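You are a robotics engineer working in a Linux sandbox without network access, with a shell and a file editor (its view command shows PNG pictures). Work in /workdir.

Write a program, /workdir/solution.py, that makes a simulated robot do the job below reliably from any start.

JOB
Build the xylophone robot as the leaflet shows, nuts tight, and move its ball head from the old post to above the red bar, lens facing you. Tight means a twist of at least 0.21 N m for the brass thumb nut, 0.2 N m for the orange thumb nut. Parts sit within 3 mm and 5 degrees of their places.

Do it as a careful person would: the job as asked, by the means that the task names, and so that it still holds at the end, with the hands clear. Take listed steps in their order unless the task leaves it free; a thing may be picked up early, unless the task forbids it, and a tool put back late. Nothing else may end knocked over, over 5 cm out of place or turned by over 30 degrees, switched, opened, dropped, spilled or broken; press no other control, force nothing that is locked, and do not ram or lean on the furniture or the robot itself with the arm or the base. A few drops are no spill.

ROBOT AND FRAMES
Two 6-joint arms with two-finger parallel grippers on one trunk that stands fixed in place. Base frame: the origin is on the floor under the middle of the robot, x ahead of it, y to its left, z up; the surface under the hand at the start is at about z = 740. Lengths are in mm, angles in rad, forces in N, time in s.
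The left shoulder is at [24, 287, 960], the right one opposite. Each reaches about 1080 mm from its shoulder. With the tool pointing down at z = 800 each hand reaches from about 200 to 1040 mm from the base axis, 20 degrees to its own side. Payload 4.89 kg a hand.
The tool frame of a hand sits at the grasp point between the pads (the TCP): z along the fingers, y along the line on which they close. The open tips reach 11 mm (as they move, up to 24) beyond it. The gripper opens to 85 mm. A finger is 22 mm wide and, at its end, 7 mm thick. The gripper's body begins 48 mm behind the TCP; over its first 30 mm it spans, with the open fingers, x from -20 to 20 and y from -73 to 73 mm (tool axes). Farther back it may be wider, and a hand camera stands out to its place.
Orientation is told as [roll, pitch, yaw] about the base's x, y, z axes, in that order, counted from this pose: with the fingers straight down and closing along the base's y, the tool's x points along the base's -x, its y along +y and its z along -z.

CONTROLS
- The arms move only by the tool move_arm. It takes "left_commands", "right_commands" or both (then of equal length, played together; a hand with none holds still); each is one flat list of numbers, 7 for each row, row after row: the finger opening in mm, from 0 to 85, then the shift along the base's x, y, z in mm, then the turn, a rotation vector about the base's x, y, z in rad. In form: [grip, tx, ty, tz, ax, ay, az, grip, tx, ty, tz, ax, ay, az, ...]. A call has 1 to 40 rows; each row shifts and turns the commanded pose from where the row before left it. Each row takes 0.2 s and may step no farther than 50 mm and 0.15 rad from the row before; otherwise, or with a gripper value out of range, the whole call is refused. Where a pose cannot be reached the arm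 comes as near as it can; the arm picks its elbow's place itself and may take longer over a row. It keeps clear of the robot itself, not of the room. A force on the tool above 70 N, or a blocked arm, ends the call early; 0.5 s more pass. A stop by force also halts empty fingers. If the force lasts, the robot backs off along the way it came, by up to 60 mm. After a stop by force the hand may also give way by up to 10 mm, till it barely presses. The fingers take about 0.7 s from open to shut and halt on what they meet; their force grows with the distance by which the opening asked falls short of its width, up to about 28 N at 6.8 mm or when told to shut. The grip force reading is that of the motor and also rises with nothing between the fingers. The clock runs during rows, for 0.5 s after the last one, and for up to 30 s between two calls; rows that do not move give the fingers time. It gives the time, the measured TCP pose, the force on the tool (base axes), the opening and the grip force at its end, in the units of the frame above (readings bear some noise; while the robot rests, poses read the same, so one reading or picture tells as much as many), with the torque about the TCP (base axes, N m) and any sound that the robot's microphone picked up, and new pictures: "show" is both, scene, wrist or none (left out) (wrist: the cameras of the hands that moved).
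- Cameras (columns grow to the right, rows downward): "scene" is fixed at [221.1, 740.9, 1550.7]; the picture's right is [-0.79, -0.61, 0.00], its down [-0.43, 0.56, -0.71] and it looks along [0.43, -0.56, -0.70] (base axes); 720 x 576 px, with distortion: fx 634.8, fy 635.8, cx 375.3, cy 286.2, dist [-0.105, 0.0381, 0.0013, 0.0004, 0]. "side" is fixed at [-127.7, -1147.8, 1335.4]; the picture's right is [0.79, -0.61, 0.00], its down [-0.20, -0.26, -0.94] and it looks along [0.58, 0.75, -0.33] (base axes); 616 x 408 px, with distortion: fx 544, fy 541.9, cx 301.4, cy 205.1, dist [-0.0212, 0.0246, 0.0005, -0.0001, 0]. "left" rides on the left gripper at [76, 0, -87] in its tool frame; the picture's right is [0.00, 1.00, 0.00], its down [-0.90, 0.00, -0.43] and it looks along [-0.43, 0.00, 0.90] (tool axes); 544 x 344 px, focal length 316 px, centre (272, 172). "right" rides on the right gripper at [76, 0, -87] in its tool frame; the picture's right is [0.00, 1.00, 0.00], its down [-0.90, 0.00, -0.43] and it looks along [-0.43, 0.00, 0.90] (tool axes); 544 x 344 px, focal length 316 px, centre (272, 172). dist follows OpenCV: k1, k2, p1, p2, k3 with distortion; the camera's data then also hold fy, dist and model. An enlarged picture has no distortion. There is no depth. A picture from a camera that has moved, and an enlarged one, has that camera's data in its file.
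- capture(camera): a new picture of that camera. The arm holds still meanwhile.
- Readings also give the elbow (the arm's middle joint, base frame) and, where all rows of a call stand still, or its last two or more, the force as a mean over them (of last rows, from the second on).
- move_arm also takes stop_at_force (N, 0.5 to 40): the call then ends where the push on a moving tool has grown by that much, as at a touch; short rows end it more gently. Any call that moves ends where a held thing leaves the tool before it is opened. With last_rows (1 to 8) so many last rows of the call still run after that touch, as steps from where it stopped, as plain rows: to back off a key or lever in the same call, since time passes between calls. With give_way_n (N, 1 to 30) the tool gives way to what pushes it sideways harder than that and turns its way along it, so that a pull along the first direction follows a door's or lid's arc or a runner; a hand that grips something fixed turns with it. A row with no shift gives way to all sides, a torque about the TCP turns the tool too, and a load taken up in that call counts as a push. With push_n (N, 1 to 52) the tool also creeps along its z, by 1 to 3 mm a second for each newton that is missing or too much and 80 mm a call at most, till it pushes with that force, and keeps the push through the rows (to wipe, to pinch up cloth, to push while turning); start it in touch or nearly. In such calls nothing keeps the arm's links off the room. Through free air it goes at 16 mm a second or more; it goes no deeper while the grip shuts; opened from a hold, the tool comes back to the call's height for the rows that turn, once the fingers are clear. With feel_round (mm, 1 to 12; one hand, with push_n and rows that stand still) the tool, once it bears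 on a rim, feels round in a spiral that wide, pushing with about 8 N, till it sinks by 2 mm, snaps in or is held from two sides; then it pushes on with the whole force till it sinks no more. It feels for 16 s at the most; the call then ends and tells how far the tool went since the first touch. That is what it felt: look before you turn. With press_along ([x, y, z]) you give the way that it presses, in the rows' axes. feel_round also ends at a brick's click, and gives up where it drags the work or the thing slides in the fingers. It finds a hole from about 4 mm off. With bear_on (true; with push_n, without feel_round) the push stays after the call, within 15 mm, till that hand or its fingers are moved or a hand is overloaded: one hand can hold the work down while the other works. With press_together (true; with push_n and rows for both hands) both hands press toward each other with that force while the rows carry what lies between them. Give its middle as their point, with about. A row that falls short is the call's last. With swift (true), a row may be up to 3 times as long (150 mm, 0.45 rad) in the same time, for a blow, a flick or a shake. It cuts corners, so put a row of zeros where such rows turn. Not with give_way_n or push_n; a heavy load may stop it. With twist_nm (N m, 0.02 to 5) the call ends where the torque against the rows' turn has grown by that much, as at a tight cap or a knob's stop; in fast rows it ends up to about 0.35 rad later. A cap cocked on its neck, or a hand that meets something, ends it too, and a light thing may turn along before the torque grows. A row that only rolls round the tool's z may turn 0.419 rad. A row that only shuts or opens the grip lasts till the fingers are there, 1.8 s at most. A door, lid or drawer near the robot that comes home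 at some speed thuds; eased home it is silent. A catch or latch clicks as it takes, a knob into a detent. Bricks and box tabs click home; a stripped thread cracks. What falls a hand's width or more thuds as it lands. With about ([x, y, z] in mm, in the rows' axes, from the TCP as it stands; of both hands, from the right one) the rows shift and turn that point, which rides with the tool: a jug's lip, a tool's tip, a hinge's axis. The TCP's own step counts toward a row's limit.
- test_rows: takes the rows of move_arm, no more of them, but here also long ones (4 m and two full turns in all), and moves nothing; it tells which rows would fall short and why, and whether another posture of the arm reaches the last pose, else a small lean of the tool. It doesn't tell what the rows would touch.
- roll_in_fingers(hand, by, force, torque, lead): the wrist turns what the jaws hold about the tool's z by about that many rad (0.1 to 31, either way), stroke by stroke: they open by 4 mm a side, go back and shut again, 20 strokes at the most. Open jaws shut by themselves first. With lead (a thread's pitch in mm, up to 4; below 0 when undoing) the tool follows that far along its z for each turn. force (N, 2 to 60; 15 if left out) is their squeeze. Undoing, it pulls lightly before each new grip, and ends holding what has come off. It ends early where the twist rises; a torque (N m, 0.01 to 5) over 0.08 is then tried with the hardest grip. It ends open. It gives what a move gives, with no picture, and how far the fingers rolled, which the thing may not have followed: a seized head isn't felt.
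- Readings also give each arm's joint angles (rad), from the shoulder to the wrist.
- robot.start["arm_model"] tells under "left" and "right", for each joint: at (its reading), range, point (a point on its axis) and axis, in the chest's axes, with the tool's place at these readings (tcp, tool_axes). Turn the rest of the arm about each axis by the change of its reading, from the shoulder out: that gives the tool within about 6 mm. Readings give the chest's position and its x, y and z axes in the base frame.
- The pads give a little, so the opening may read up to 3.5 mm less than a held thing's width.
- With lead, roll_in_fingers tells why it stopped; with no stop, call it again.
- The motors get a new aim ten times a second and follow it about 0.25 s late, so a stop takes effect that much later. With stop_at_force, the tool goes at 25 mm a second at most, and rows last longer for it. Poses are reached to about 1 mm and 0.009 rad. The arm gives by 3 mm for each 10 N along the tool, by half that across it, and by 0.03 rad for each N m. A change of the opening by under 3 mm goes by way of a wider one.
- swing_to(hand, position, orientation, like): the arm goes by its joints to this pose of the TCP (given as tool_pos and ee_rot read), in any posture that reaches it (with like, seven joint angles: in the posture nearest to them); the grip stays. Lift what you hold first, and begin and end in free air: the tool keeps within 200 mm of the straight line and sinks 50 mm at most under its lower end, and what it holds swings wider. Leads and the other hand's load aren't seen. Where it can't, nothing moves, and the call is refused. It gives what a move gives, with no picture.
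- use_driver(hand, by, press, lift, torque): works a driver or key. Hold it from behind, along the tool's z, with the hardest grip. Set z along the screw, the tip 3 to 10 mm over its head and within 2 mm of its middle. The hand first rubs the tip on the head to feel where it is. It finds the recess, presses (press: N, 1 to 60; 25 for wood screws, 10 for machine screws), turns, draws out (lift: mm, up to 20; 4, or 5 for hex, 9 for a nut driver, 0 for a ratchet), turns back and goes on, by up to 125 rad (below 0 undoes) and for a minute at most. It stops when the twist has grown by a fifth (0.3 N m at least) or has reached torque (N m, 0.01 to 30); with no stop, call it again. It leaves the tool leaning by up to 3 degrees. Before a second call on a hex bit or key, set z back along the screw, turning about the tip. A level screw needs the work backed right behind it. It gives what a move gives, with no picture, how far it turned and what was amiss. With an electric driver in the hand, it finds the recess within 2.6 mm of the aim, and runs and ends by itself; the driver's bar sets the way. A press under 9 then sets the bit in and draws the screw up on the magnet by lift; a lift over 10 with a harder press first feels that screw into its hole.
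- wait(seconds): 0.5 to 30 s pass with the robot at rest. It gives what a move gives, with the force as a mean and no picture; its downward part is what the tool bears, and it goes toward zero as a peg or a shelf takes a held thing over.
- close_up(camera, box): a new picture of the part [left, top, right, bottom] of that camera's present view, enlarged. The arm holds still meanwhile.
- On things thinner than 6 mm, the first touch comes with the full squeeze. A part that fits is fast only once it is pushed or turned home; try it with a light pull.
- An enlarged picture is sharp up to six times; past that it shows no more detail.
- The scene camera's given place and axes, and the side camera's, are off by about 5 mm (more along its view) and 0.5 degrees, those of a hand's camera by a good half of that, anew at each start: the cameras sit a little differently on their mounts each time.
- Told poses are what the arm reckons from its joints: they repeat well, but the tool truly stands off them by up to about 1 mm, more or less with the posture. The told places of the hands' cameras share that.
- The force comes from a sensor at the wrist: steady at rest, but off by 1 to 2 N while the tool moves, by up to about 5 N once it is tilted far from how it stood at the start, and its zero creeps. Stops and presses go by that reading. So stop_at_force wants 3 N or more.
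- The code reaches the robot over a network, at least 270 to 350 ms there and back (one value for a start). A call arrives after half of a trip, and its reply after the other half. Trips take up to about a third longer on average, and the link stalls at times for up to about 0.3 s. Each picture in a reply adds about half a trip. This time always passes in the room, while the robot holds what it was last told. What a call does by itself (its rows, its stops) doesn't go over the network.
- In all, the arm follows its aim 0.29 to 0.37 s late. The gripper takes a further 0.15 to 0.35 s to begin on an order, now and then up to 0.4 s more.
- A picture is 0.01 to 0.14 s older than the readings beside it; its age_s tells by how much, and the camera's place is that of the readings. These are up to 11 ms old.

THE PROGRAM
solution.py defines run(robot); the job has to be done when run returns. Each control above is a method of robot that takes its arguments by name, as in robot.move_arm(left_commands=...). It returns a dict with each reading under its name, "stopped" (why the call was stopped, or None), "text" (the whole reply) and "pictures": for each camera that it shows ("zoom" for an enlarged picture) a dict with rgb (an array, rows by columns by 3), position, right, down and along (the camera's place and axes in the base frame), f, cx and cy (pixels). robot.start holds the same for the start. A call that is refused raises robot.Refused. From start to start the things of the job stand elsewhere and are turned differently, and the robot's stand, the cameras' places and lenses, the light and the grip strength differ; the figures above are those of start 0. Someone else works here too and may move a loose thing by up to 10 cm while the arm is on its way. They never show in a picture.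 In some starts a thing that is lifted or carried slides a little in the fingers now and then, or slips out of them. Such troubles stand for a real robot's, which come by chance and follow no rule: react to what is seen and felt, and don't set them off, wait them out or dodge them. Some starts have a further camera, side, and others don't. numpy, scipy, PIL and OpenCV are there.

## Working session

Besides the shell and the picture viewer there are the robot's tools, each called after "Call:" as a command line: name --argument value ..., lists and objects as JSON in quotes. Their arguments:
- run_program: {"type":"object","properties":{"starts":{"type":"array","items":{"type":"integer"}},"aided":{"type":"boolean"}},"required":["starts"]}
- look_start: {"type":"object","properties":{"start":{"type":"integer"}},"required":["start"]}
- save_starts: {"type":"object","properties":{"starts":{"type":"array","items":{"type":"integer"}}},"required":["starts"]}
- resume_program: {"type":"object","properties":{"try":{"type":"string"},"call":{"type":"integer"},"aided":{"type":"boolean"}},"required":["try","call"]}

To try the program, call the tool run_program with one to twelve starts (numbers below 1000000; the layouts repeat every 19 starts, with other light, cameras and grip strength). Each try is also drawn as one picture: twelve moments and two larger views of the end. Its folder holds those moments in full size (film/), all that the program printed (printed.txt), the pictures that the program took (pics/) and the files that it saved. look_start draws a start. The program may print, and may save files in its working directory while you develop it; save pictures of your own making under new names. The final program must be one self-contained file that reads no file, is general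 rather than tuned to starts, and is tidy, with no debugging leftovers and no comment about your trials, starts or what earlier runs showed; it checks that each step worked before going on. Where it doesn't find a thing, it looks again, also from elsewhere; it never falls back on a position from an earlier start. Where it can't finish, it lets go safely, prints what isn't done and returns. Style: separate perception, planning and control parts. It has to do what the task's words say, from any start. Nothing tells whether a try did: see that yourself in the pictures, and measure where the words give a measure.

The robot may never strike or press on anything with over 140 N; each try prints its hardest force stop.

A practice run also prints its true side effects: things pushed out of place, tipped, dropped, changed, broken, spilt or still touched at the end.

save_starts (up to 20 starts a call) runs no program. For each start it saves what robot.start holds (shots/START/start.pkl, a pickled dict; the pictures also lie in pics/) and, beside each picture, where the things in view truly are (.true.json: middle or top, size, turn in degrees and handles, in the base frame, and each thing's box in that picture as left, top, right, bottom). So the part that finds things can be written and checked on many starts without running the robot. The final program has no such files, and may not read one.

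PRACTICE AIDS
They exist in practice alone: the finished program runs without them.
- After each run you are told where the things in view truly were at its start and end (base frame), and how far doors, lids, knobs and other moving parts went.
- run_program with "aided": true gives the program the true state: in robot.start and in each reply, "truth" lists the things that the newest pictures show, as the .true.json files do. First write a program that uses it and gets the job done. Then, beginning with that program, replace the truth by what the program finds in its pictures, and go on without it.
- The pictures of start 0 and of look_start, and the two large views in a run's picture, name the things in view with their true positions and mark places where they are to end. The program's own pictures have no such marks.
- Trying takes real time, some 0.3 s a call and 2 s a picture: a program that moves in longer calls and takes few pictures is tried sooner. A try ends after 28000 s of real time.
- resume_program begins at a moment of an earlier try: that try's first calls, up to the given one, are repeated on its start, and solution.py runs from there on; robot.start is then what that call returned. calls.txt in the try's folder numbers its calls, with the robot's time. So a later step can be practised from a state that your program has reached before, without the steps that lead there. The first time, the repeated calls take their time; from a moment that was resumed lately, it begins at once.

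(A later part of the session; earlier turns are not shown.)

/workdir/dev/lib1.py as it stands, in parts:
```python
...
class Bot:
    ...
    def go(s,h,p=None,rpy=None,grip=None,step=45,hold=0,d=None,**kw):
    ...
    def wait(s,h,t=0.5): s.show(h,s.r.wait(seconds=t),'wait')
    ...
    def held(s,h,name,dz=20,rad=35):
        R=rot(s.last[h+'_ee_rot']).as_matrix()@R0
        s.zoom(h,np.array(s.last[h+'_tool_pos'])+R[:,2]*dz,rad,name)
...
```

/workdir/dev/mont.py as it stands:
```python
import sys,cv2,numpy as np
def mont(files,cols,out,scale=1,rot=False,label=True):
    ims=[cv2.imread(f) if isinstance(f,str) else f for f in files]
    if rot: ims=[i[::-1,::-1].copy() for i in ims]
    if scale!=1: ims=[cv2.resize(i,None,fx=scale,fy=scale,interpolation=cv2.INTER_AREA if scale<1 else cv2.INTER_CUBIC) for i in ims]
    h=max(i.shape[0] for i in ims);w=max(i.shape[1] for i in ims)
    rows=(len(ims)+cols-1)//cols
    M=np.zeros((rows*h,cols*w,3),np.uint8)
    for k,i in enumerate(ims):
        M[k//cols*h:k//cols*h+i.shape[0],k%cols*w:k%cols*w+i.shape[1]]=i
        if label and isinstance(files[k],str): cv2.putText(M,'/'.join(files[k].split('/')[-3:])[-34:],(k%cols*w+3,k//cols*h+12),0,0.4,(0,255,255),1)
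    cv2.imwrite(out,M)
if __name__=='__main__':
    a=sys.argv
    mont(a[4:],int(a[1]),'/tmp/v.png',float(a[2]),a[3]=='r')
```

```bash
cd /workdir; R=runs/009_start0; cat > dev/pr.sh <<'E'
sed 's/np.float64//g; s/stop None {}//; s/^go \[[^]]*\]/go/; s/^go None/go/; s/stop stopped in row \([0-9]*\).*as was asked.*/FORCESTOP/; s/ right / /; s/ left / /' | grep -v 'TEXT \["stopped in row' | cut -c1-420
E
sh dev/pr.sh < $R/printed.txt | sed -n '8,15p;25,32p;41,75p' ; python3 dev/mont.py 4 0.75 n $R/{colu,low,br,up,or}_{held,above,done}.png $R/head_held.png
```

```text
go [ -0.3  -0.2 -16.5] {} 18.3 p [735.5, -115.9, 923.4] r [0.0, 0.0, 0.0] F [-0.3, 0.1, -0.5] M [-0.02, -0.02, 0.0] w 31.6 28.2 
go [0.7 0.7 0.6] {} 19.5 p [736.4, -115.1, 924.1] r [0.0, 0.0, 0.0] F [-0.2, 0.7, -0.9] M [-0.09, -0.02, 0.01] w 31.6 28.6 
expected z 838.0083698125221
go [  0.   0. -90.] {'stop_at_force': 8} 26.0 p [736.3, -115.1, 838.1] r [0.002, -0.002, 0.0] F [0.1, -0.2, 1.0] M [0.0, 0.05, 0.0] w 31.6 27.9 FORCESTOP
go [ 0.   0.  -3.5] {} 28.3 p [736.3, -115.1, 838.1] r [0.002, -0.002, 0.0] F [-1.4, -0.3, 6.5] M [-0.03, 0.07, 0.0] w 31.6 28.3 
go [0.  0.  3.5] {} 30.5 p [736.3, -115.1, 838.1] r [0.0, -0.002, 0.0] F [0.1, 0.4, 0.5] M [-0.03, 0.01, 0.0] w 31.6 27.4 
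go [0.  0.  1.5] {} 32.5 p [736.1, -115.1, 839.5] r [0.0, 0.0, 0.0] F [0.1, 0.3, -1.0] M [-0.04, 0.02, 0.01] w 31.6 27.3 
go [0.  0.  1.5] {} 34.3 p [736.3, -115.0, 841.1] r [0.0, 0.0, 0.0] F [0.2, -0.1, -1.0] M [0.01, 0.02, 0.0] w 31.6 28.4 
go [  0.1  -0.2 -49.6] {} 55.1 p [725.7, -125.5, 890.2] r [0.002, 0.005, 0.785] F [0.1, 0.1, -0.9] M [0.01, -0.02, -0.01] w 28.1 27.5 
go [-0.1 -0.3  0.1] {} 56.4 p [725.3, -126.3, 890.8] r [0.002, -0.005, 0.786] F [0.2, 0.3, -1.1] M [-0.02, 0.0, -0.02] w 28.1 27.8 
expected z 860.3492256584105
go [  0.   0. -34.] {'stop_at_force': 8} 60.0 p [725.6, -126.2, 860.8] r [0.002, -0.005, 0.786] F [-0.2, -0.2, 1.3] M [0.03, -0.06, 0.01] w 28.1 28.1 FORCESTOP
go [ 0.   0.  -3.5] {} 62.3 p [725.6, -126.2, 860.8] r [0.002, -0.007, 0.785] F [-1.7, -0.5, 6.6] M [-0.01, -0.05, 0.01] w 28.1 27.5 
go [0.  0.  3.5] {} 64.5 p [725.6, -126.2, 860.8] r [0.002, -0.005, 0.785] F [-0.1, 0.1, 0.4] M [0.0, -0.06, 0.01] w 28.1 27.6 
go [0.  0.  1.5] {} 66.4 p [725.6, -126.3, 862.5] r [0.002, -0.005, 0.785] F [-0.1, 0.2, -1.4] M [0.0, -0.03, 0.0] w 28.1 27.6 
go [0.  0.  1.5] {} 68.3 p [725.7, -126.5, 864.0] r [0.002, -0.005, 0.785] F [0.0, -0.1, -1.6] M [0.04, 0.01, 0.0] w 28.1 27.8 
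go [109.1 304.4   0.6] {} 87.8 p [735.7, -114.6, 941.0] r [0.002, -0.005, -0.005] F [0.2, 0.3, -0.7] M [-0.02, 0.01, 0.01] w 27.6 28.3 
go [  0.5  -0.6 -48.3] {} 89.3 p [736.4, -115.4, 892.5] r [-0.003, 0.003, 0.0] F [0.2, 0.4, -0.6] M [-0.04, 0.01, -0.01] w 27.6 27.7 
go [-0.2  0.2  0.2] {} 90.5 p [736.3, -115.6, 892.5] r [0.003, -0.003, 0.0] F [0.1, 0.3, -0.2] M [-0.04, 0.0, 0.0] w 27.6 27.7 
expected z 886.6879312719237
go [  0.   0. -10.] {'stop_at_force': 8} 92.7 p [736.5, -115.6, 882.5] r [0.003, -0.003, 0.0] F [0.3, 0.2, -0.2] M [-0.05, 0.03, 0.0] w 27.6 27.6 
roll 160.0 p [735.8, -116.1, 878.4] r [0.004, -0.009, -2.451] F [0.1, 0.2, 0.2] M [-0.02, 0.03, 0.01] w 42.0 0.1 stop None {'fingers rolled': 18.151, 'strokes': 7}
    TEXT ['fingers rolled: 18.151', 'strokes: 7']
roll 226.8 p [735.8, -116.6, 875.0] r [0.009, -0.007, -2.435] F [0.0, 0.4, 0.2] M [-0.05, 0.01, 0.0] w 42.0 0.1 stop None {'fingers rolled': 15.708, 'strokes': 6}
    TEXT ['fingers rolled: 15.708', 'strokes: 6']
roll 275.4 p [736.3, -115.7, 874.2] r [-0.005, -0.003, 0.185] F [0.0, 0.1, -0.1] M [0.0, 0.03, -0.01] w 42.4 0.1 stop the twist at the wrist rose to the torque asked for {'fingers rolled': 6.615, 'strokes': 5}
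    TEXT ['fingers rolled: 6.615', 'strokes: 5', 'stopped: the twist at the wrist rose to the torque asked for']
go [0. 0. 0.] {} 277.4 p [736.3, -115.7, 874.2] r [-0.005, -0.003, 0.185] F [0.1, 0.0, -0.3] M [0.03, 0.02, -0.01] w 44.4 0.1 
go [ 0.  0. 50.] {} 278.9 p [736.1, -116.0, 924.0] r [-0.005, -0.003, 0.185] F [-0.6, 0.0, -0.1] M [0.02, -0.08, -0.01] w 44.4 0.1 
go [-290.1 -118.5    6. ] {} 284.5 p [446.4, -233.3, 930.0] r [0.002, 0.003, -2.524] F [0.2, -0.1, -0.2] M [0.03, 0.04, -0.01] w 42.4 0.1 
go [  -0.4   -1.2 -149.2] {} 286.4 p [445.2, -235.3, 781.4] r [0.0, -0.004, -2.522] F [0.7, -0.4, 0.4] M [0.06, 0.09, 0.0] w 42.4 0.1 
go [  0.8   0.8 -15.6] {} 287.7 p [446.3, -234.4, 766.0] r [0.0, -0.002, -2.522] F [-0.1, 0.0, 0.1] M [0.01, -0.02, 0.0] w 42.4 0.1 
go [0. 0. 0.] {} 289.6 p [446.5, -234.4, 765.7] r [0.0, 0.0, -2.522] F [0.1, -0.3, 0.3] M [0.05, 0.0, -0.02] w 28.1 27.5 
go [-5.000e-01 -1.000e-01  1.743e+02] {} 291.5 p [445.8, -234.5, 939.3] r [0.0, -0.002, -2.522] F [0.3, 0.1, -0.7] M [-0.02, 0.07, -0.01] w 28.1 27.8 
go [219.8  69.9   0.7] {} 295.7 p [665.5, -164.1, 940.7] r [-0.005, 0.003, -0.784] F [-0.3, 0.1, -0.2] M [-0.02, -0.05, -0.01] w 28.1 28.3 
go [  0.1  -0.5 -40.4] {} 297.0 p [665.8, -164.3, 900.3] r [0.004, 0.002, -0.784] F [0.2, -0.3, -0.8] M [0.03, 0.01, 0.02] w 28.1 27.5 
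go [-0.2 -0.3  0. ] {} 298.2 p [665.9, -164.2, 900.6] r [0.004, 0.002, -0.784] F [0.0, 0.4, -0.6] M [-0.07, 0.0, 0.01] w 28.1 28.4 
expected z 872.3492256584105
go [  0.   0. -32.] {'stop_at_force': 8} 301.0 p [666.5, -164.8, 883.7] r [0.004, 0.002, -0.784] F [-0.5, 0.0, 1.4] M [-0.01, -0.03, 0.02] w 28.1 28.2 FORCESTOP
go [ 0.   0.  -3.5] {} 303.3 p [666.2, -165.0, 883.6] r [-0.004, -0.003, -0.783] F [-1.0, 0.3, 6.7] M [-0.07, -0.04, 0.0] w 28.1 27.6 
go [0.  0.  3.5] {} 305.6 p [666.3, -165.0, 883.7] r [-0.003, 0.0, -0.784] F [-0.1, -0.1, 0.4] M [-0.03, -0.03, 0.02] w 28.1 27.8 
go [0.  0.  1.5] {} 307.5 p [666.2, -165.0, 884.9] r [-0.003, 0.0, -0.784] F [-0.1, 0.4, -0.6] M [-0.07, -0.01, -0.01] w 28.1 27.7 
go [0.  0.  1.5] {} 309.4 p [666.4, -165.0, 886.8] r [-0.003, 0.0, -0.784] F [0.0, 0.0, -0.6] M [0.0, 0.0, -0.01] w 28.1 27.6 
go [ 0.  0. -6.] {'stop_at_force': 8} 311.1 p [666.5, -164.9, 883.5] r [-0.004, -0.003, -0.783] F [-1.9, -0.6, 5.3] M [-0.02, -0.01, -0.02] w 28.1 28.2 
go [0. 0. 0.] {} 313.1 p [666.6, -164.8, 883.6] r [-0.004, 0.0, -0.784] F [0.0, -0.3, -0.1] M [0.06, 0.01, 0.0] w 42.4 0.1 stop None {'heard': 'thud'}
    TEXT ['heard: thud']
go [ 0.  0. 50.] {} 314.6 p [666.4, -165.0, 930.5] r [-0.004, -0.002, -0.784] F [0.3, -0.1, -0.9] M [0.0, 0.05, -0.03] w 42.4 0.0 
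go [ 187.8 -311.3   -0.5] {} 318.1 p [853.3, -476.2, 930.1] r [0.002, 0.002, 0.0] F [-0.1, 0.0, -0.4] M [0.01, -0.04, 0.01] w 42.4 0.1 
go [ 9.000e-01 -1.000e-01 -1.493e+02] {} 320.0 p [854.7, -476.4, 780.5] r [0.0, 0.0, 0.0] F [-0.1, 0.0, 0.2] M [0.0, -0.02, 0.01] w 42.4 0.0 
go [ -0.5   0.1 -14.7] {} 321.3 p [854.1, -475.6, 765.8] r [0.0, 0.0, 0.0] F [0.2, -0.2, 0.2] M [0.03, 0.02, 0.01] w 42.4 0.0 
go [0. 0. 0.] {} 322.9 p [854.2, -476.0, 765.9] r [0.0, 0.0, 0.0] F [0.3, -0.1, 0.2] M [0.0, 0.04, 0.01] w 26.8 27.7 
```

View /tmp/v.png

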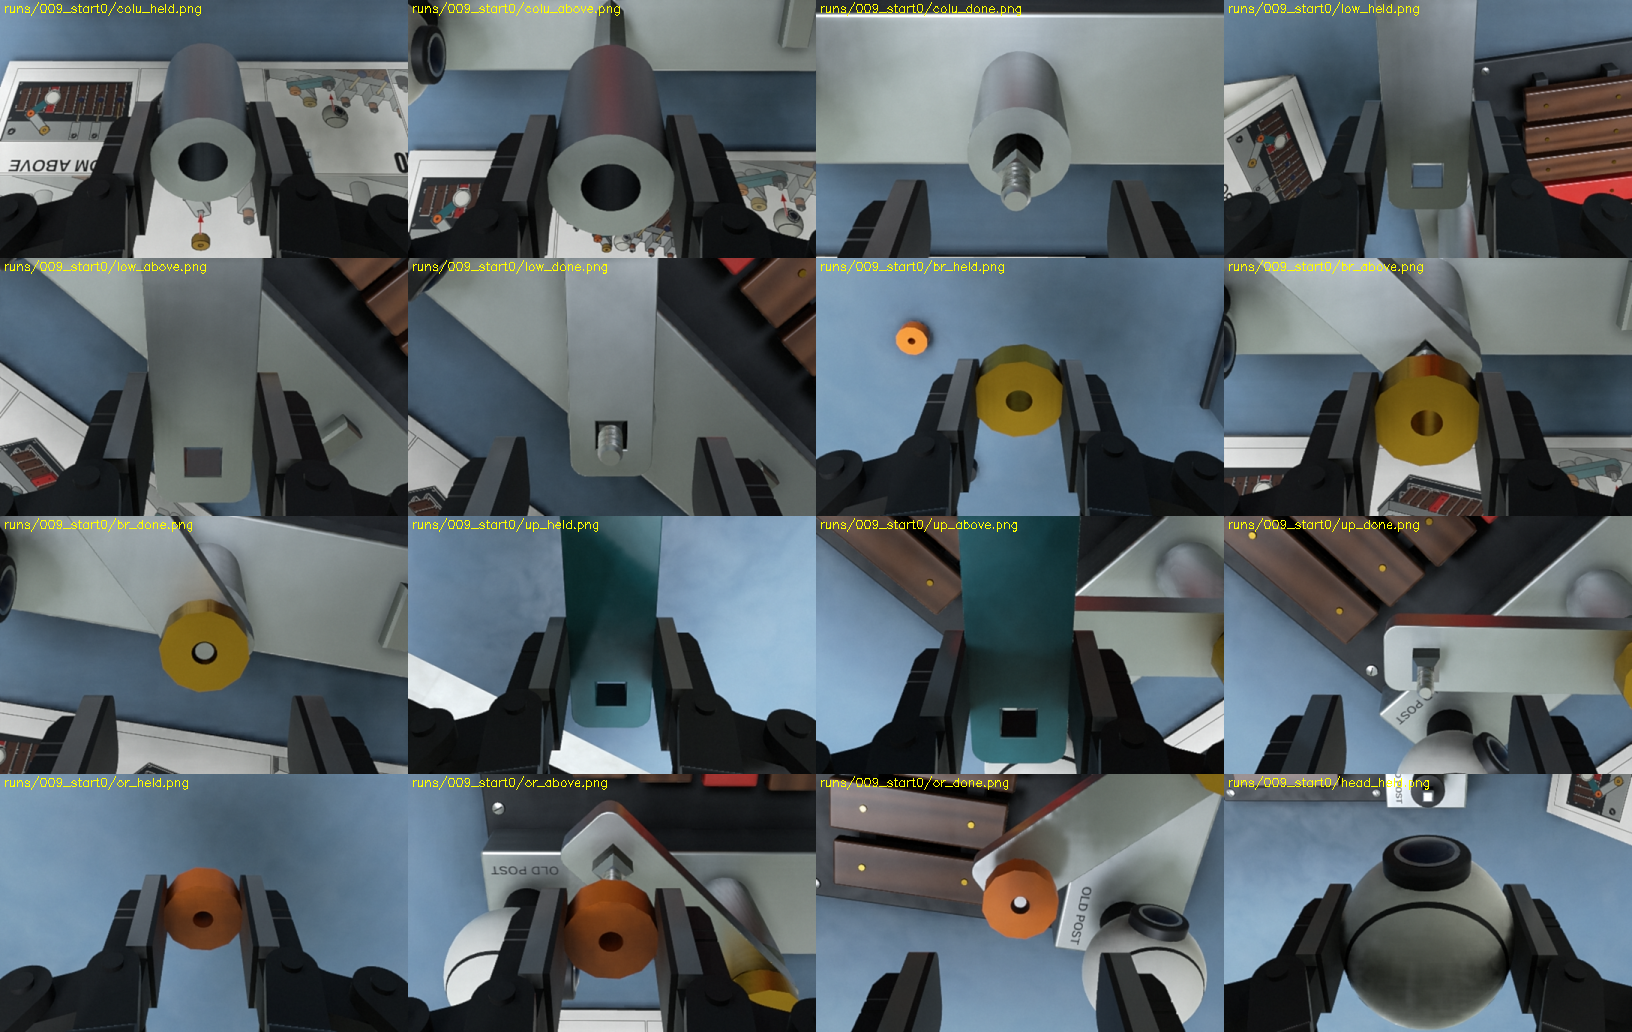

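```bash
cd /workdir; R=runs/009_start0; sh dev/pr.sh < $R/printed.txt | sed -n '92,116p' | cut -c1-300; cat $R/calls.txt | sed -n '44,56p'; ls -la --time-style=full-iso $R/solution.py $R/film.png
```

```text
go [0. 0. 0.] {} 356.6 p [699.4, -509.2, 766.3] r [-0.003, -0.001, 0.002] F [0.0, -0.1, 0.4] M [0.02, 0.01, 0.01] w 26.0 27.7 
go [  0.3   0.7 173.7] {} 358.5 p [699.8, -507.5, 940.4] r [0.002, -0.002, -0.008] F [-0.1, 0.0, -0.3] M [0.02, -0.02, -0.01] w 26.0 27.5 
go [-23.6 332.3  -0.4] {} 361.9 p [677.0, -175.6, 940.3] r [-0.002, -0.003, 0.002] F [0.4, -0.1, -0.5] M [0.02, 0.05, -0.01] w 26.0 27.8 
go [ -0.8   0.4 -36.8] {} 363.3 p [675.7, -175.3, 903.4] r [-0.002, 0.0, 0.002] F [0.1, 0.3, -0.1] M [-0.04, 0.01, 0.02] w 26.0 27.2 
go [0.5 0.1 0.1] {} 364.6 p [675.6, -175.3, 903.7] r [-0.002, 0.001, 0.002] F [0.5, 0.0, -0.3] M [0.0, 0.08, 0.02] w 26.0 27.5 
expected z 897.4924090236282
go [  0.   0. -10.] {'stop_at_force': 8} 366.8 p [676.2, -174.7, 896.3] r [-0.002, 0.001, 0.002] F [-2.0, -0.2, 4.3] M [-0.02, 0.11, 0.01] w 26.0 28.1 
roll 434.3 p [674.9, -175.2, 892.5] r [0.01, 0.002, -2.437] F [0.5, 0.0, 0.1] M [0.02, 0.08, 0.01] w 39.6 0.1 stop None {'fingers rolled': 18.151, 'strokes': 7}
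    TEXT ['fingers rolled: 18.151', 'strokes: 7']
roll 499.3 p [675.2, -175.3, 891.0] r [-0.005, 0.0, -2.426] F [0.6, 0.2, 0.1] M [-0.03, 0.1, 0.02] w 39.6 0.1 stop None {'fingers rolled': 15.708, 'strokes': 6}
    TEXT ['fingers rolled: 15.708', 'strokes: 6']
roll 538.1 p [675.3, -175.1, 890.8] r [0.0, 0.0, -1.415] F [0.4, 0.5, -0.2] M [-0.08, 0.06, -0.02] w 38.4 0.0 stop the twist at the wrist rose to the torque asked for {'fingers rolled': 5.271, 'strokes': 4}
    TEXT ['fingers rolled: 5.271', 'strokes: 4', 'stopped: the twist at the wrist rose to the torque asked for']
go [0. 0. 0.] {} 540.1 p [675.3, -175.1, 890.8] r [0.0, 0.0, -1.415] F [0.1, 0.4, -0.4] M [-0.05, 0.02, -0.02] w 40.4 0.0 
go [ 0.  0. 50.] {} 541.6 p [675.0, -175.1, 940.9] r [0.001, 0.0, -1.415] F [0.3, 0.1, -0.1] M [-0.02, 0.06, -0.01] w 40.4 0.1 
go [ 65.2 -46.1   9.1] {} 543.6 p [740.2, -221.0, 949.9] r [-0.002, 0.0, -1.571] F [0.6, 0.1, -0.1] M [-0.04, 0.08, -0.01] w 75.6 0.1 
go [   0.    -0.2 -115.1] {} 545.4 p [740.5, -221.5, 835.0] r [0.0, 0.0, -1.571] F [0.1, 0.1, 0.4] M [0.01, 0.02, 0.01] w 75.6 0.1 
go [0. 0. 0.] {} 548.0 p [740.4, -221.4, 835.0] r [0.0, 0.0, -1.571] F [0.3, 0.2, 0.5] M [-0.02, 0.05, 0.0] w 55.5 28.3 
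go [0. 0. 4.] {} 550.3 p [740.2, -221.4, 838.2] r [0.0, 0.0, -1.571] F [0.6, 0.0, -0.9] M [0.02, 0.09, -0.02] w 55.5 27.6 
go [ 0.  0. 20.] {} 552.8 p [740.3, -221.3, 859.1] r [0.0, 0.0, -1.571] F [0.5, -0.1, -0.8] M [0.02, 0.07, -0.02] w 55.5 27.9 
go [  0.   0. 110.] {} 554.5 p [740.1, -221.3, 968.9] r [0.0, 0.0, -1.571] F [0.1, 0.0, -1.3] M [0.01, 0.04, -0.01] w 55.5 28.0 
go [-123.9  106.1  -28.9] {} 558.6 p [616.5, -115.8, 939.9] r [0.002, -0.002, -0.002] F [0.4, -0.3, -1.2] M [0.06, 0.06, 0.0] w 55.5 28.0 
go [ -0.3   0.6 -22.6] {} 559.9 p [616.2, -115.1, 917.7] r [0.002, -0.002, -0.002] F [0.1, 0.0, -0.4] M [0.0, 0.0, 0.0] w 55.5 28.2 
go [ 0.  -0.1 -0.4] {} 561.1 p [616.5, -115.0, 917.2] r [-0.003, 0.005, 0.007] F [0.5, 0.1, -0.6] M [-0.03, 0.08, 0.01] w 55.5 27.7 
expected z 899.341546938531
44 84.6 s move_arm
45 85.0 s close_up
46 87.8 s move_arm
47 89.3 s move_arm
48 90.5 s move_arm
49 90.9 s close_up
50 92.7 s move_arm
51 160.0 s roll_in_fingers
52 226.8 s roll_in_fingers
53 275.4 s roll_in_fingers
54 277.4 s move_arm
55 278.9 s move_arm
56 279.3 s close_up
-rw-r--r-- 1 agent agent 1182612 1970-01-01 00:00:00.000000000 +0000 runs/009_start0/film.png
-rw-r--r-- 1 agent agent    5531 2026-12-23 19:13:15.125109149 +0000 runs/009_start0/solution.py
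```

```bash
cd /workdir; R=runs/009_start0; grep -n -E ' (29[5-9]|30[01])\.' $R/calls.txt; cat dev/lib1.py > solution.py; cat >> solution.py <<'E'
def run(robot):
    b=Bot(robot); h='right'
    x,y=675.2-15*.7071,-174.7+15*.7071
    for dx,dy in [(0,0),(0.7,0),(-0.7,0),(0,0.7),(0,-0.7),(1.4,0),(-1.4,0),(0,1.4),(0,-1.4),(1.4,1.4),(-1.4,-1.4)]:
        print('OFFSET',dx,dy)
        b.go(h,[x+dx,y+dy,887],[0,0,-np.pi/4-0.01]); b.go(h,[x+dx,y+dy,887],[0,0,-np.pi/4-0.01])
        r=b.go(h,d=[0,0,-18],stop_at_force=5,step=2)
        if r[h+'_tool_pos'][2]>875:
            b.go(h,push_n=10,feel_round=3,hold=3)
        b.go(h,d=[0,0,20],step=5)
    b.held(h,'after',20,45)
E
```

```text
63:63 295.7 s move_arm
64:64 297.0 s move_arm
65:65 298.2 s move_arm
66:66 298.6 s close_up
67:67 301.0 s move_arm
```

Call:
resume_program --try "runs/009_start0" --call 65 --aided true

```text
start 0: the program ran to its end; ended at 429 s after 51 calls; force stops 0; side effects: player upper is still touched; picture: runs/010_start0/film.png
truly, at the start (base frame, mm): neck column middle [796.0, -100.0, 767.0], turned 95.0 degrees; lower neck link middle [724.0, -340.0, 758.0], turned -100.0 degrees; upper neck link middle [468.0, -219.0, 758.0], turned 35.0 degrees; head collar middle [854.0, -477.0, 746.0], turned -106.0 degrees; ball head middle [740.0, -221.0, 832.0], turned 180.0 degrees; striker carriage middle [885.0, 444.0, 755.0], turned 137.0 degrees; striker solenoid middle [791.0, 103.0, 760.0], turned 140.0 degrees; striker mallet middle [647.0, 215.0, 757.0], turned -92.0 degrees; striker carriage middle [367.0, 315.0, 755.0], turned 115.0 degrees; striker solenoid middle [760.0, 174.0, 760.0], turned -57.0 degrees; striker mallet middle [649.0, 277.0, 757.0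], turned -92.0 degrees; striker carriage middle [678.0, 403.0, 755.0], turned -73.0 degrees; striker solenoid middle [749.0, 269.0, 760.0], turned 153.0 degrees; striker mallet middle [652.0, 339.0, 757.0], turned -92.0 degrees; brass thumb nut middle [627.0, -420.0, 747.0], turned -157.0 degrees; orange thumb nut middle [699.0, -509.0, 747.0], turned -49.0 degrees
truly, at the end (base frame, mm): neck column middle [736.0, -115.0, 807.0], turned 95.0 degrees; lower neck link middle [706.0, -146.0, 853.0], turned -136.0 degrees; upper neck link middle [645.0, -145.0, 885.0], turned 134.0 degrees; head collar middle [854.0, -477.0, 746.0], turned -106.0 degrees; ball head middle [740.0, -221.0, 832.0], turned 180.0 degrees; striker carriage middle [885.0, 444.0, 755.0], turned 137.0 degrees; striker solenoid middle [791.0, 103.0, 760.0], turned 140.0 degrees; striker mallet middle [647.0, 215.0, 757.0], turned -92.0 degrees; striker carriage middle [367.0, 315.0, 755.0], turned 115.0 degrees; striker solenoid middle [760.0, 174.0, 760.0], turned -57.0 degrees; striker mallet middle [649.0, 277.0, 757.0], turned -92.0 degrees; striker carriage middle [678.0, 403.0, 755.0], turned -73.0 degrees; striker solenoid middle [749.0, 269.0, 760.0], turned 153.0 degrees; striker mallet middle [652.0, 339.0, 757.0], turned -92.0 degrees; brass thumb nut middle [736.0, -116.0, 854.0], turned 33.0 degrees; orange thumb nut middle [699.0, -509.0, 747.0], turned -49.0 degrees
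d one {'the right tool went since the first touch': [-2.0, -0.9, -10.9], 'stopped in row 4 (right hand)': 'it sank and bears again, or is held from two sides; the commanded pose is now the measured one'}
    TEXT ['the right tool went since the first touch: [-2.0, -0.9, -10.9]', 'stopped in row 4 (right hand): it sank and bears again, or is held from two sides; the commanded pose is now the measured one']
go None [ 0.  0. 20.] {} right 418.2 p [664.5, -163.3, 891.8] r [-0.005, -0.002, -0.801] F [-0.2, 0.0, -0.9] M [0.0, -0.05, -0.01] w 28.1 28.7 stop None {}
OFFSET -1.4 -1.4
go [663.1935000000001, -165.49349999999998, 887] [-1.3 -2.2 -4.8] {} right 419.5 p [663.1, -165.6, 887.8] r [0.002, -0.004, -0.794] F [-0.2, -0.3, -0.6] M [0.04, -0.03, 0.02] w 28.1 28.2 stop None {}
go [663.1935000000001, -165.49349999999998, 887] [ 0.1  0.1 -0.8] {} right 420.8 p [663.4, -165.5, 886.8] r [-0.004, 0.003, -0.799] F [0.6, 0.4, -0.7] M [-0.05, 0.08, 0.01] w 28.1 28.2 stop None {}
go None [  0.   0. -18.] {'stop_at_force': 5} right 422.9 p [663.9, -164.9, 881.5] r [0.0, 0.003, -0.798] F [1.2, 2.2, 0.2] M [-0.01, 0.07, 0.03] w 28.1 27.6 stop stopped in row 6 (right hand): the force on the tool changed by as much as was asked; the commanded pose now lies on the row's line, as far along as the tool got {'stopped in row 6 (right hand)': "the force on the tool changed by as much as was asked; the commanded pose now lies on the row's line, as far along as the tool got"}
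    TEXT ["stopped in row 6 (right hand): the force on the tool changed by as much as was asked; the commanded pose now lies on the row's line, as far along as the tool got"]
go None [0. 0. 0.] {'push_n': 10, 'feel_round': 3} right 426.7 p [663.8, -163.3, 872.3] r [-0.007, -0.009, -0.798] F [0.3, 1.1, 1.8] M [-0.02, -0.01, 0.04] w 28.1 27.9 stop stopped in row 4 (right hand): it sank and bears again, or is held from two sides; the commanded pose is now the measured one {'the right tool went since the first touch': [-0.1, 1.7, -9.0], 'stopped in row 4 (right hand)': 'it sank and bears again, or is held from two sides; the commanded pose is now the measured one'}
    TEXT ['the right tool went since the first touch: [-0.1, 1.7, -9.0]', 'stopped in row 4 (right hand): it sank and bears again, or is held from two sides; the commanded pose is now the measured one']
go None [ 0.  0. 20.] {} right 428.5 p [663.7, -163.3, 891.7] r [-0.009, -0.009, -0.798] F [0.5, 0.0, -1.1] M [0.0, 0.06, -0.01] w 28.1 27.9 stop None {}
```

```bash
cd /workdir; cat > dev/pr.sh <<'E'
sed 's/np.float64//g; s/stop None {}//; s/^go \[[^]]*\]/go/; s/^go None/go/; s/stop stopped in row \([0-9]*\).*as was asked.*/FORCESTOP/; s/ right / /; s/ left / /; s/; the commanded pose is now.*//; s/stop stopped in row [0-9]* ([a-z]* *hand)//' | grep -v 'TEXT \[' | cut -c1-260
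E
sh dev/pr.sh < runs/010_start0/printed.txt | grep -E 'OFFSET|force|feel'
```

```text
OFFSET 0 0
go [  0.   0. -18.] {'stop_at_force': 5} 303.9 p [664.2, -164.0, 872.7] r [0.002, 0.0, -0.801] F [-0.2, -0.2, 0.8] M [-0.02, -0.01, 0.0] w 28.1 27.8 FORCESTOP
OFFSET 0.7 0
go [  0.   0. -18.] {'stop_at_force': 5} 311.0 p [664.6, -163.8, 872.6] r [-0.005, 0.002, -0.793] F [-0.4, 0.7, 0.8] M [-0.02, -0.04, -0.02] w 28.1 27.7 FORCESTOP
OFFSET -0.7 0
go [  0.   0. -18.] {'stop_at_force': 5} 318.4 p [664.2, -164.0, 872.8] r [-0.005, 0.0, -0.793] F [-0.3, 0.1, 1.0] M [-0.01, -0.13, 0.02] w 28.1 27.4 FORCESTOP
OFFSET 0 0.7
go [  0.   0. -18.] {'stop_at_force': 5} 325.8 p [664.6, -163.8, 872.7] r [0.003, -0.002, -0.801] F [0.0, -0.1, 0.8] M [-0.03, 0.01, -0.01] w 28.1 27.3 FORCESTOP
OFFSET 0 -0.7
go [  0.   0. -18.] {'stop_at_force': 5} 332.3 p [664.8, -164.0, 880.4] r [0.005, 0.007, -0.801] F [-1.2, 0.8, -1.5] M [0.02, 0.01, 0.0] w 28.1 28.6 FORCESTOP
go [0. 0. 0.] {'push_n': 10, 'feel_round': 3} 350.6 p [664.5, -163.3, 872.4] r [-0.021, -0.014, -0.766] F [-13.4, -8.1, 11.5] M [-0.02, 0.12, -0.33] w 28.1 27.2 stop None {'the right tool went since the first touch': [-0.2, 0.4, -0.1]}
OFFSET 1.4 0
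go [  0.   0. -18.] {'stop_at_force': 5} 356.9 p [666.0, -163.7, 882.1] r [0.003, 0.0, -0.798] F [-1.0, 0.1, 0.4] M [-0.02, 0.06, 0.0] w 28.1 27.8 FORCESTOP
go [0. 0. 0.] {'push_n': 10, 'feel_round': 3} 362.2 p [664.3, -163.7, 872.6] r [-0.007, -0.011, -0.811] F [-0.1, 0.3, 1.4] M [0.04, 0.03, 0.0] w 28.1 27.7 : it sank and bears again, or is held from two sides
OFFSET -1.4 0
go [  0.   0. -18.] {'stop_at_force': 5} 369.6 p [663.6, -163.6, 872.3] r [-0.004, -0.002, -0.794] F [1.1, 0.7, 1.1] M [-0.04, 0.03, 0.03] w 28.1 27.6 FORCESTOP
OFFSET 0 1.4
go [  0.   0. -18.] {'stop_at_force': 5} 376.0 p [664.4, -163.1, 880.2] r [-0.005, 0.0, -0.796] F [-2.2, -1.0, -1.0] M [-0.07, 0.06, -0.05] w 28.1 27.7 FORCESTOP
go [0. 0. 0.] {'push_n': 10, 'feel_round': 3} 394.5 p [663.6, -163.7, 872.3] r [-0.012, -0.016, -0.768] F [1.5, 1.5, 5.0] M [0.03, -0.04, 0.0] w 28.1 27.7 stop None {'the right tool went since the first touch': [-0.9, -0.3, -0.1]}
OFFSET 0 -1.4
go [  0.   0. -18.] {'stop_at_force': 5} 400.9 p [664.3, -165.0, 881.5] r [0.002, 0.003, -0.794] F [-1.3, 2.0, 0.3] M [-0.03, 0.06, 0.0] w 28.1 28.4 FORCESTOP
go [0. 0. 0.] {'push_n': 10, 'feel_round': 3} 404.3 p [663.5, -163.4, 872.5] r [-0.003, -0.018, -0.801] F [0.3, 0.5, 1.7] M [-0.05, 0.04, 0.03] w 28.1 28.2 : it sank and bears again, or is held from two sides
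OFFSET 1.4 1.4
go [  0.   0. -18.] {'stop_at_force': 5} 410.4 p [666.6, -162.5, 883.6] r [0.0, 0.0, -0.801] F [0.2, -0.1, 0.5] M [-0.01, 0.04, 0.0] w 28.1 28.0 FORCESTOP
go [0. 0. 0.] {'push_n': 10, 'feel_round': 3} 416.4 p [664.4, -163.2, 872.5] r [-0.005, -0.002, -0.801] F [-0.2, 0.2, 1.6] M [0.0, 0.02, 0.0] w 28.1 27.6 : it sank and bears again, or is held from two sides
OFFSET -1.4 -1.4
go [  0.   0. -18.] {'stop_at_force': 5} 422.9 p [663.9, -164.9, 881.5] r [0.0, 0.003, -0.798] F [1.2, 2.2, 0.2] M [-0.01, 0.07, 0.03] w 28.1 27.6 FORCESTOP
go [0. 0. 0.] {'push_n': 10, 'feel_round': 3} 426.7 p [663.8, -163.3, 872.3] r [-0.007, -0.009, -0.798] F [0.3, 1.1, 1.8] M [-0.02, -0.01, 0.04] w 28.1 27.9 : it sank and bears again, or is held from two sides
```

```bash
cd /workdir; cat dev/lib1.py > solution.py; cat >> solution.py <<'E'
def run(robot):
    b=Bot(robot); h='right'
    x,y=664.2,-163.6
    for mode in range(3):
      for dx,dy in [(1.8,0),(0,-1.8),(-1.3,1.3)]:
        print('OFFSET',mode,dx,dy)
        b.go(h,[x+dx,y+dy,887],[0,0,-np.pi/4-0.01]); b.go(h,[x+dx,y+dy,887],[0,0,-np.pi/4-0.01])
        try:
          if mode==0: r=b.go(h,d=[0,0,-20],stop_at_force=8,give_way_n=1.5,step=2)
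          if mode==1:
            r=b.go(h,d=[0,0,-20],stop_at_force=4,step=2); b.go(h,push_n=10,give_way_n=1.5,hold=10)
          if mode==2:
            r=b.go(h,d=[0,0,-20],stop_at_force=4,step=2); b.go(h,push_n=10,hold=10)
        except robot.Refused as e: print('refused',e)
        b.wait(h)
        b.go(h,d=[0,0,25],step=5)
    b.held(h,'after',20,45)
E
```

```text
(no output)
```

Call:
resume_program --try "runs/009_start0" --call 65 --aided true

```text
start 0: the program ran to its end; ended at 393 s after 52 calls; force stops 0; side effects: player upper is still touched; picture: runs/011_start0/film.png
truly, at the start (base frame, mm): neck column middle [796.0, -100.0, 767.0], turned 95.0 degrees; lower neck link middle [724.0, -340.0, 758.0], turned -100.0 degrees; upper neck link middle [468.0, -219.0, 758.0], turned 35.0 degrees; head collar middle [854.0, -477.0, 746.0], turned -106.0 degrees; ball head middle [740.0, -221.0, 832.0], turned 180.0 degrees; striker carriage middle [885.0, 444.0, 755.0], turned 137.0 degrees; striker solenoid middle [791.0, 103.0, 760.0], turned 140.0 degrees; striker mallet middle [647.0, 215.0, 757.0], turned -92.0 degrees; striker carriage middle [367.0, 315.0, 755.0], turned 115.0 degrees; striker solenoid middle [760.0, 174.0, 760.0], turned -57.0 degrees; striker mallet middle [649.0, 277.0, 757.0], turned -92.0 degrees; striker carriage middle [678.0, 403.0, 755.0], turned -73.0 degrees; striker solenoid middle [749.0, 269.0, 760.0], turned 153.0 degrees; striker mallet middle [652.0, 339.0, 757.0], turned -92.0 degrees; brass thumb nut middle [627.0, -420.0, 747.0], turned -157.0 degrees; orange thumb nut middle [699.0, -509.0, 747.0], turned -49.0 degrees
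truly, at the end (base frame, mm): neck column middle [736.0, -115.0, 807.0], turned 95.0 degrees; lower neck link middle [706.0, -146.0, 853.0], turned -136.0 degrees; upper neck link middle [644.0, -143.0, 886.0], turned 134.0 degrees; head collar middle [854.0, -477.0, 746.0], turned -106.0 degrees; ball head middle [740.0, -221.0, 832.0], turned 180.0 degrees; striker carriage middle [885.0, 444.0, 755.0], turned 137.0 degrees; striker solenoid middle [791.0, 103.0, 760.0], turned 140.0 degrees; striker mallet middle [647.0, 215.0, 757.0], turned -92.0 degrees; striker carriage middle [367.0, 315.0, 755.0], turned 115.0 degrees; striker solenoid middle [760.0, 174.0, 760.0], turned -57.0 degrees; striker mallet middle [649.0, 277.0, 757.0], turned -92.0 degrees; striker carriage middle [678.0, 403.0, 755.0], turned -73.0 degrees; striker solenoid middle [749.0, 269.0, 760.0], turned 153.0 degrees; striker mallet middle [652.0, 339.0, 757.0], turned -92.0 degrees; brass thumb nut middle [736.0, -116.0, 854.0], turned 33.0 degrees; orange thumb nut middle [699.0, -509.0, 747.0], turned -49.0 degrees
27.6 stop stopped in row 6 (right hand): the force on the tool changed by as much as was asked; the commanded pose now lies on the row's line, as far along as the tool got {'stopped in row 6 (right hand)': "the force on the tool changed by as much as was asked; the commanded pose now lies on the row's line, as far along as the tool got"}
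    TEXT ["stopped in row 6 (right hand): the force on the tool changed by as much as was asked; the commanded pose now lies on the row's line, as far along as the tool got"]
go None [0. 0. 0.] {'push_n': 10} right 377.6 p [664.2, -164.4, 872.6] r [0.007, -0.005, -0.794] F [-1.2, 4.0, 8.3] M [-0.01, 0.09, 0.02] w 28.1 28.0 stop None {}
wait right 379.0 p [664.2, -164.4, 872.6] r [0.007, -0.005, -0.794] F [-1.4, 3.9, 8.5] M [-0.01, 0.05, 0.01] w 28.1 28.0 stop None {}
go None [ 0.  0. 25.] {} right 381.1 p [663.6, -166.2, 893.2] r [0.007, -0.005, -0.794] F [0.0, -0.1, -1.1] M [-0.01, -0.01, 0.0] w 28.1 27.8 stop None {}
OFFSET 2 -1.3 1.3
go [662.9000000000001, -162.29999999999998, 887] [-0.7  3.9 -6.2] {} right 382.3 p [663.3, -161.7, 887.1] r [-0.002, -0.005, -0.803] F [0.2, -0.3, -0.6] M [0.03, 0.03, 0.01] w 28.1 27.8 stop None {}
go [662.9000000000001, -162.29999999999998, 887] [-0.4 -0.6 -0.1] {} right 383.6 p [663.2, -161.5, 886.9] r [-0.002, 0.004, -0.794] F [0.2, -0.2, -0.2] M [0.03, 0.02, 0.0] w 28.1 27.7 stop None {}
go None [  0.   0. -20.] {'stop_at_force': 4} right 385.6 p [663.3, -162.8, 882.0] r [0.0, 0.0, -0.794] F [1.7, -1.3, -0.2] M [-0.08, 0.01, -0.02] w 28.1 26.9 stop stopped in row 6 (right hand): the force on the tool changed by as much as was asked; the commanded pose now lies on the row's line, as far along as the tool got {'stopped in row 6 (right hand)': "the force on the tool changed by as much as was asked; the commanded pose now lies on the row's line, as far along as the tool got"}
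    TEXT ["stopped in row 6 (right hand): the force on the tool changed by as much as was asked; the commanded pose now lies on the row's line, as far along as the tool got"]
go None [0. 0. 0.] {'push_n': 10} right 388.9 p [663.8, -163.6, 872.7] r [0.0, -0.005, -0.796] F [2.4, -4.6, 9.3] M [-0.12, -0.07, -0.02] w 28.1 27.7 stop None {}
wait right 390.3 p [663.8, -163.6, 872.7] r [0.0, -0.005, -0.796] F [2.6, -4.2, 9.4] M [-0.15, -0.05, -0.02] w 28.1 27.4 stop None {}
go None [ 0.  0. 25.] {} right 392.4 p [662.3, -161.9, 893.0] r [0.0, 0.003, -0.796] F [0.5, -0.2, -1.3] M [-0.02, 0.04, -0.02] w 28.1 27.8 stop None {}
```

```bash
cd /workdir; sh dev/pr.sh < runs/011_start0/printed.txt | grep -E 'OFFSET|force|push|refused|wait'
```

```text
OFFSET 0 1.8 0
go [  0.   0. -20.] {'stop_at_force': 8, 'give_way_n': 1.5} 302.9 p [665.4, -163.6, 881.5] r [0.0, -0.002, -0.803] F [-1.4, -0.2, 0.3] M [-0.02, 0.03, -0.01] w 28.1 27.6 FORCESTOP
wait 304.4 p [665.7, -163.7, 881.8] r [0.0, -0.002, -0.803] F [-0.8, -0.1, 0.0] M [-0.01, 0.03, -0.01] w 28.1 28.1 
OFFSET 0 0 -1.8
go [  0.   0. -20.] {'stop_at_force': 8, 'give_way_n': 1.5} 312.0 p [664.4, -164.0, 872.5] r [0.0, 0.0, -0.794] F [0.2, 0.5, 1.5] M [-0.03, -0.02, -0.01] w 28.1 27.4 FORCESTOP
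wait 313.4 p [664.4, -164.0, 872.5] r [0.0, 0.0, -0.792] F [0.3, 0.2, 0.1] M [-0.01, -0.01, -0.01] w 28.1 28.0 
OFFSET 0 -1.3 1.3
go [  0.   0. -20.] {'stop_at_force': 8, 'give_way_n': 1.5} 321.0 p [664.0, -163.3, 872.5] r [0.0, -0.002, -0.794] F [0.4, -0.5, 1.4] M [0.01, -0.03, 0.01] w 28.1 27.6 FORCESTOP
wait 322.4 p [664.0, -163.3, 872.5] r [0.0, 0.0, -0.794] F [0.1, -0.2, 0.2] M [-0.02, -0.03, 0.01] w 28.1 28.3 
OFFSET 1 1.8 0
go [  0.   0. -20.] {'stop_at_force': 4} 329.0 p [665.9, -163.6, 882.0] r [-0.002, 0.0, -0.794] F [-1.1, -0.2, 0.0] M [-0.01, 0.05, -0.03] w 28.1 27.8 FORCESTOP
go [0. 0. 0.] {'push_n': 10, 'give_way_n': 1.5} 332.3 p [664.4, -163.7, 872.4] r [-0.005, -0.011, -0.797] F [-3.5, -0.5, 11.4] M [0.05, -0.07, -0.01] w 28.1 27.8 
wait 333.6 p [664.5, -163.6, 872.4] r [-0.005, -0.011, -0.797] F [-3.0, -0.3, 11.2] M [0.1, -0.05, -0.01] w 28.1 27.1 
OFFSET 1 0 -1.8
go [  0.   0. -20.] {'stop_at_force': 4} 340.3 p [664.4, -164.0, 880.2] r [-0.004, 0.002, -0.798] F [-0.1, 1.4, -0.8] M [0.01, 0.05, 0.0] w 28.1 27.3 FORCESTOP
go [0. 0. 0.] {'push_n': 10, 'give_way_n': 1.5} 343.6 p [664.1, -164.2, 872.5] r [-0.002, -0.002, -0.798] F [-2.0, 0.3, 9.4] M [0.0, -0.03, 0.0] w 28.1 28.0 
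wait 344.9 p [664.2, -164.2, 872.5] r [-0.002, -0.002, -0.799] F [-1.9, 0.4, 9.6] M [-0.02, -0.03, -0.01] w 28.1 27.7 
OFFSET 1 -1.3 1.3
go [  0.   0. -20.] {'stop_at_force': 4} 351.7 p [663.5, -163.5, 879.4] r [-0.002, -0.011, -0.799] F [3.3, -2.0, -2.3] M [0.0, -0.05, 0.0] w 28.1 27.4 FORCESTOP
go [0. 0. 0.] {'push_n': 10, 'give_way_n': 1.5} 354.9 p [663.8, -163.4, 872.4] r [0.001, -0.007, -0.799] F [0.6, 0.3, 9.2] M [-0.1, -0.01, 0.04] w 28.1 28.0 
wait 356.3 p [663.8, -163.4, 872.4] r [0.001, -0.007, -0.799] F [0.8, 0.0, 9.3] M [-0.06, 0.04, 0.03] w 28.1 27.7 
OFFSET 2 1.8 0
go [  0.   0. -20.] {'stop_at_force': 4} 362.8 p [665.5, -164.0, 881.4] r [0.0, 0.005, -0.793] F [-1.3, -0.5, 0.6] M [-0.02, 0.08, -0.03] w 28.1 27.6 FORCESTOP
go [0. 0. 0.] {'push_n': 10} 366.1 p [664.7, -163.9, 872.5] r [-0.002, 0.005, -0.794] F [-6.2, -0.3, 9.0] M [-0.07, 0.04, -0.08] w 28.1 28.0 
wait 367.6 p [664.7, -163.9, 872.5] r [-0.002, 0.005, -0.794] F [-5.8, -0.1, 9.3] M [-0.1, 0.08, -0.1] w 28.1 27.8 
OFFSET 2 0 -1.8
go [  0.   0. -20.] {'stop_at_force': 4} 374.4 p [663.9, -164.3, 880.6] r [0.009, -0.004, -0.792] F [1.2, 3.9, -1.9] M [0.06, -0.05, 0.04] w 28.1 27.6 FORCESTOP
go [0. 0. 0.] {'push_n': 10} 377.6 p [664.2, -164.4, 872.6] r [0.007, -0.005, -0.794] F [-1.2, 4.0, 8.3] M [-0.01, 0.09, 0.02] w 28.1 28.0 
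wait 379.0 p [664.2, -164.4, 872.6] r [0.007, -0.005, -0.794] F [-1.4, 3.9, 8.5] M [-0.01, 0.05, 0.01] w 28.1 28.0 
OFFSET 2 -1.3 1.3
go [  0.   0. -20.] {'stop_at_force': 4} 385.6 p [663.3, -162.8, 882.0] r [0.0, 0.0, -0.794] F [1.7, -1.3, -0.2] M [-0.08, 0.01, -0.02] w 28.1 26.9 FORCESTOP
go [0. 0. 0.] {'push_n': 10} 388.9 p [663.8, -163.6, 872.7] r [0.0, -0.005, -0.796] F [2.4, -4.6, 9.3] M [-0.12, -0.07, -0.02] w 28.1 27.7 
wait 390.3 p [663.8, -163.6, 872.7] r [0.0, -0.005, -0.796] F [2.6, -4.2, 9.4] M [-0.15, -0.05, -0.02] w 28.1 27.4 
```

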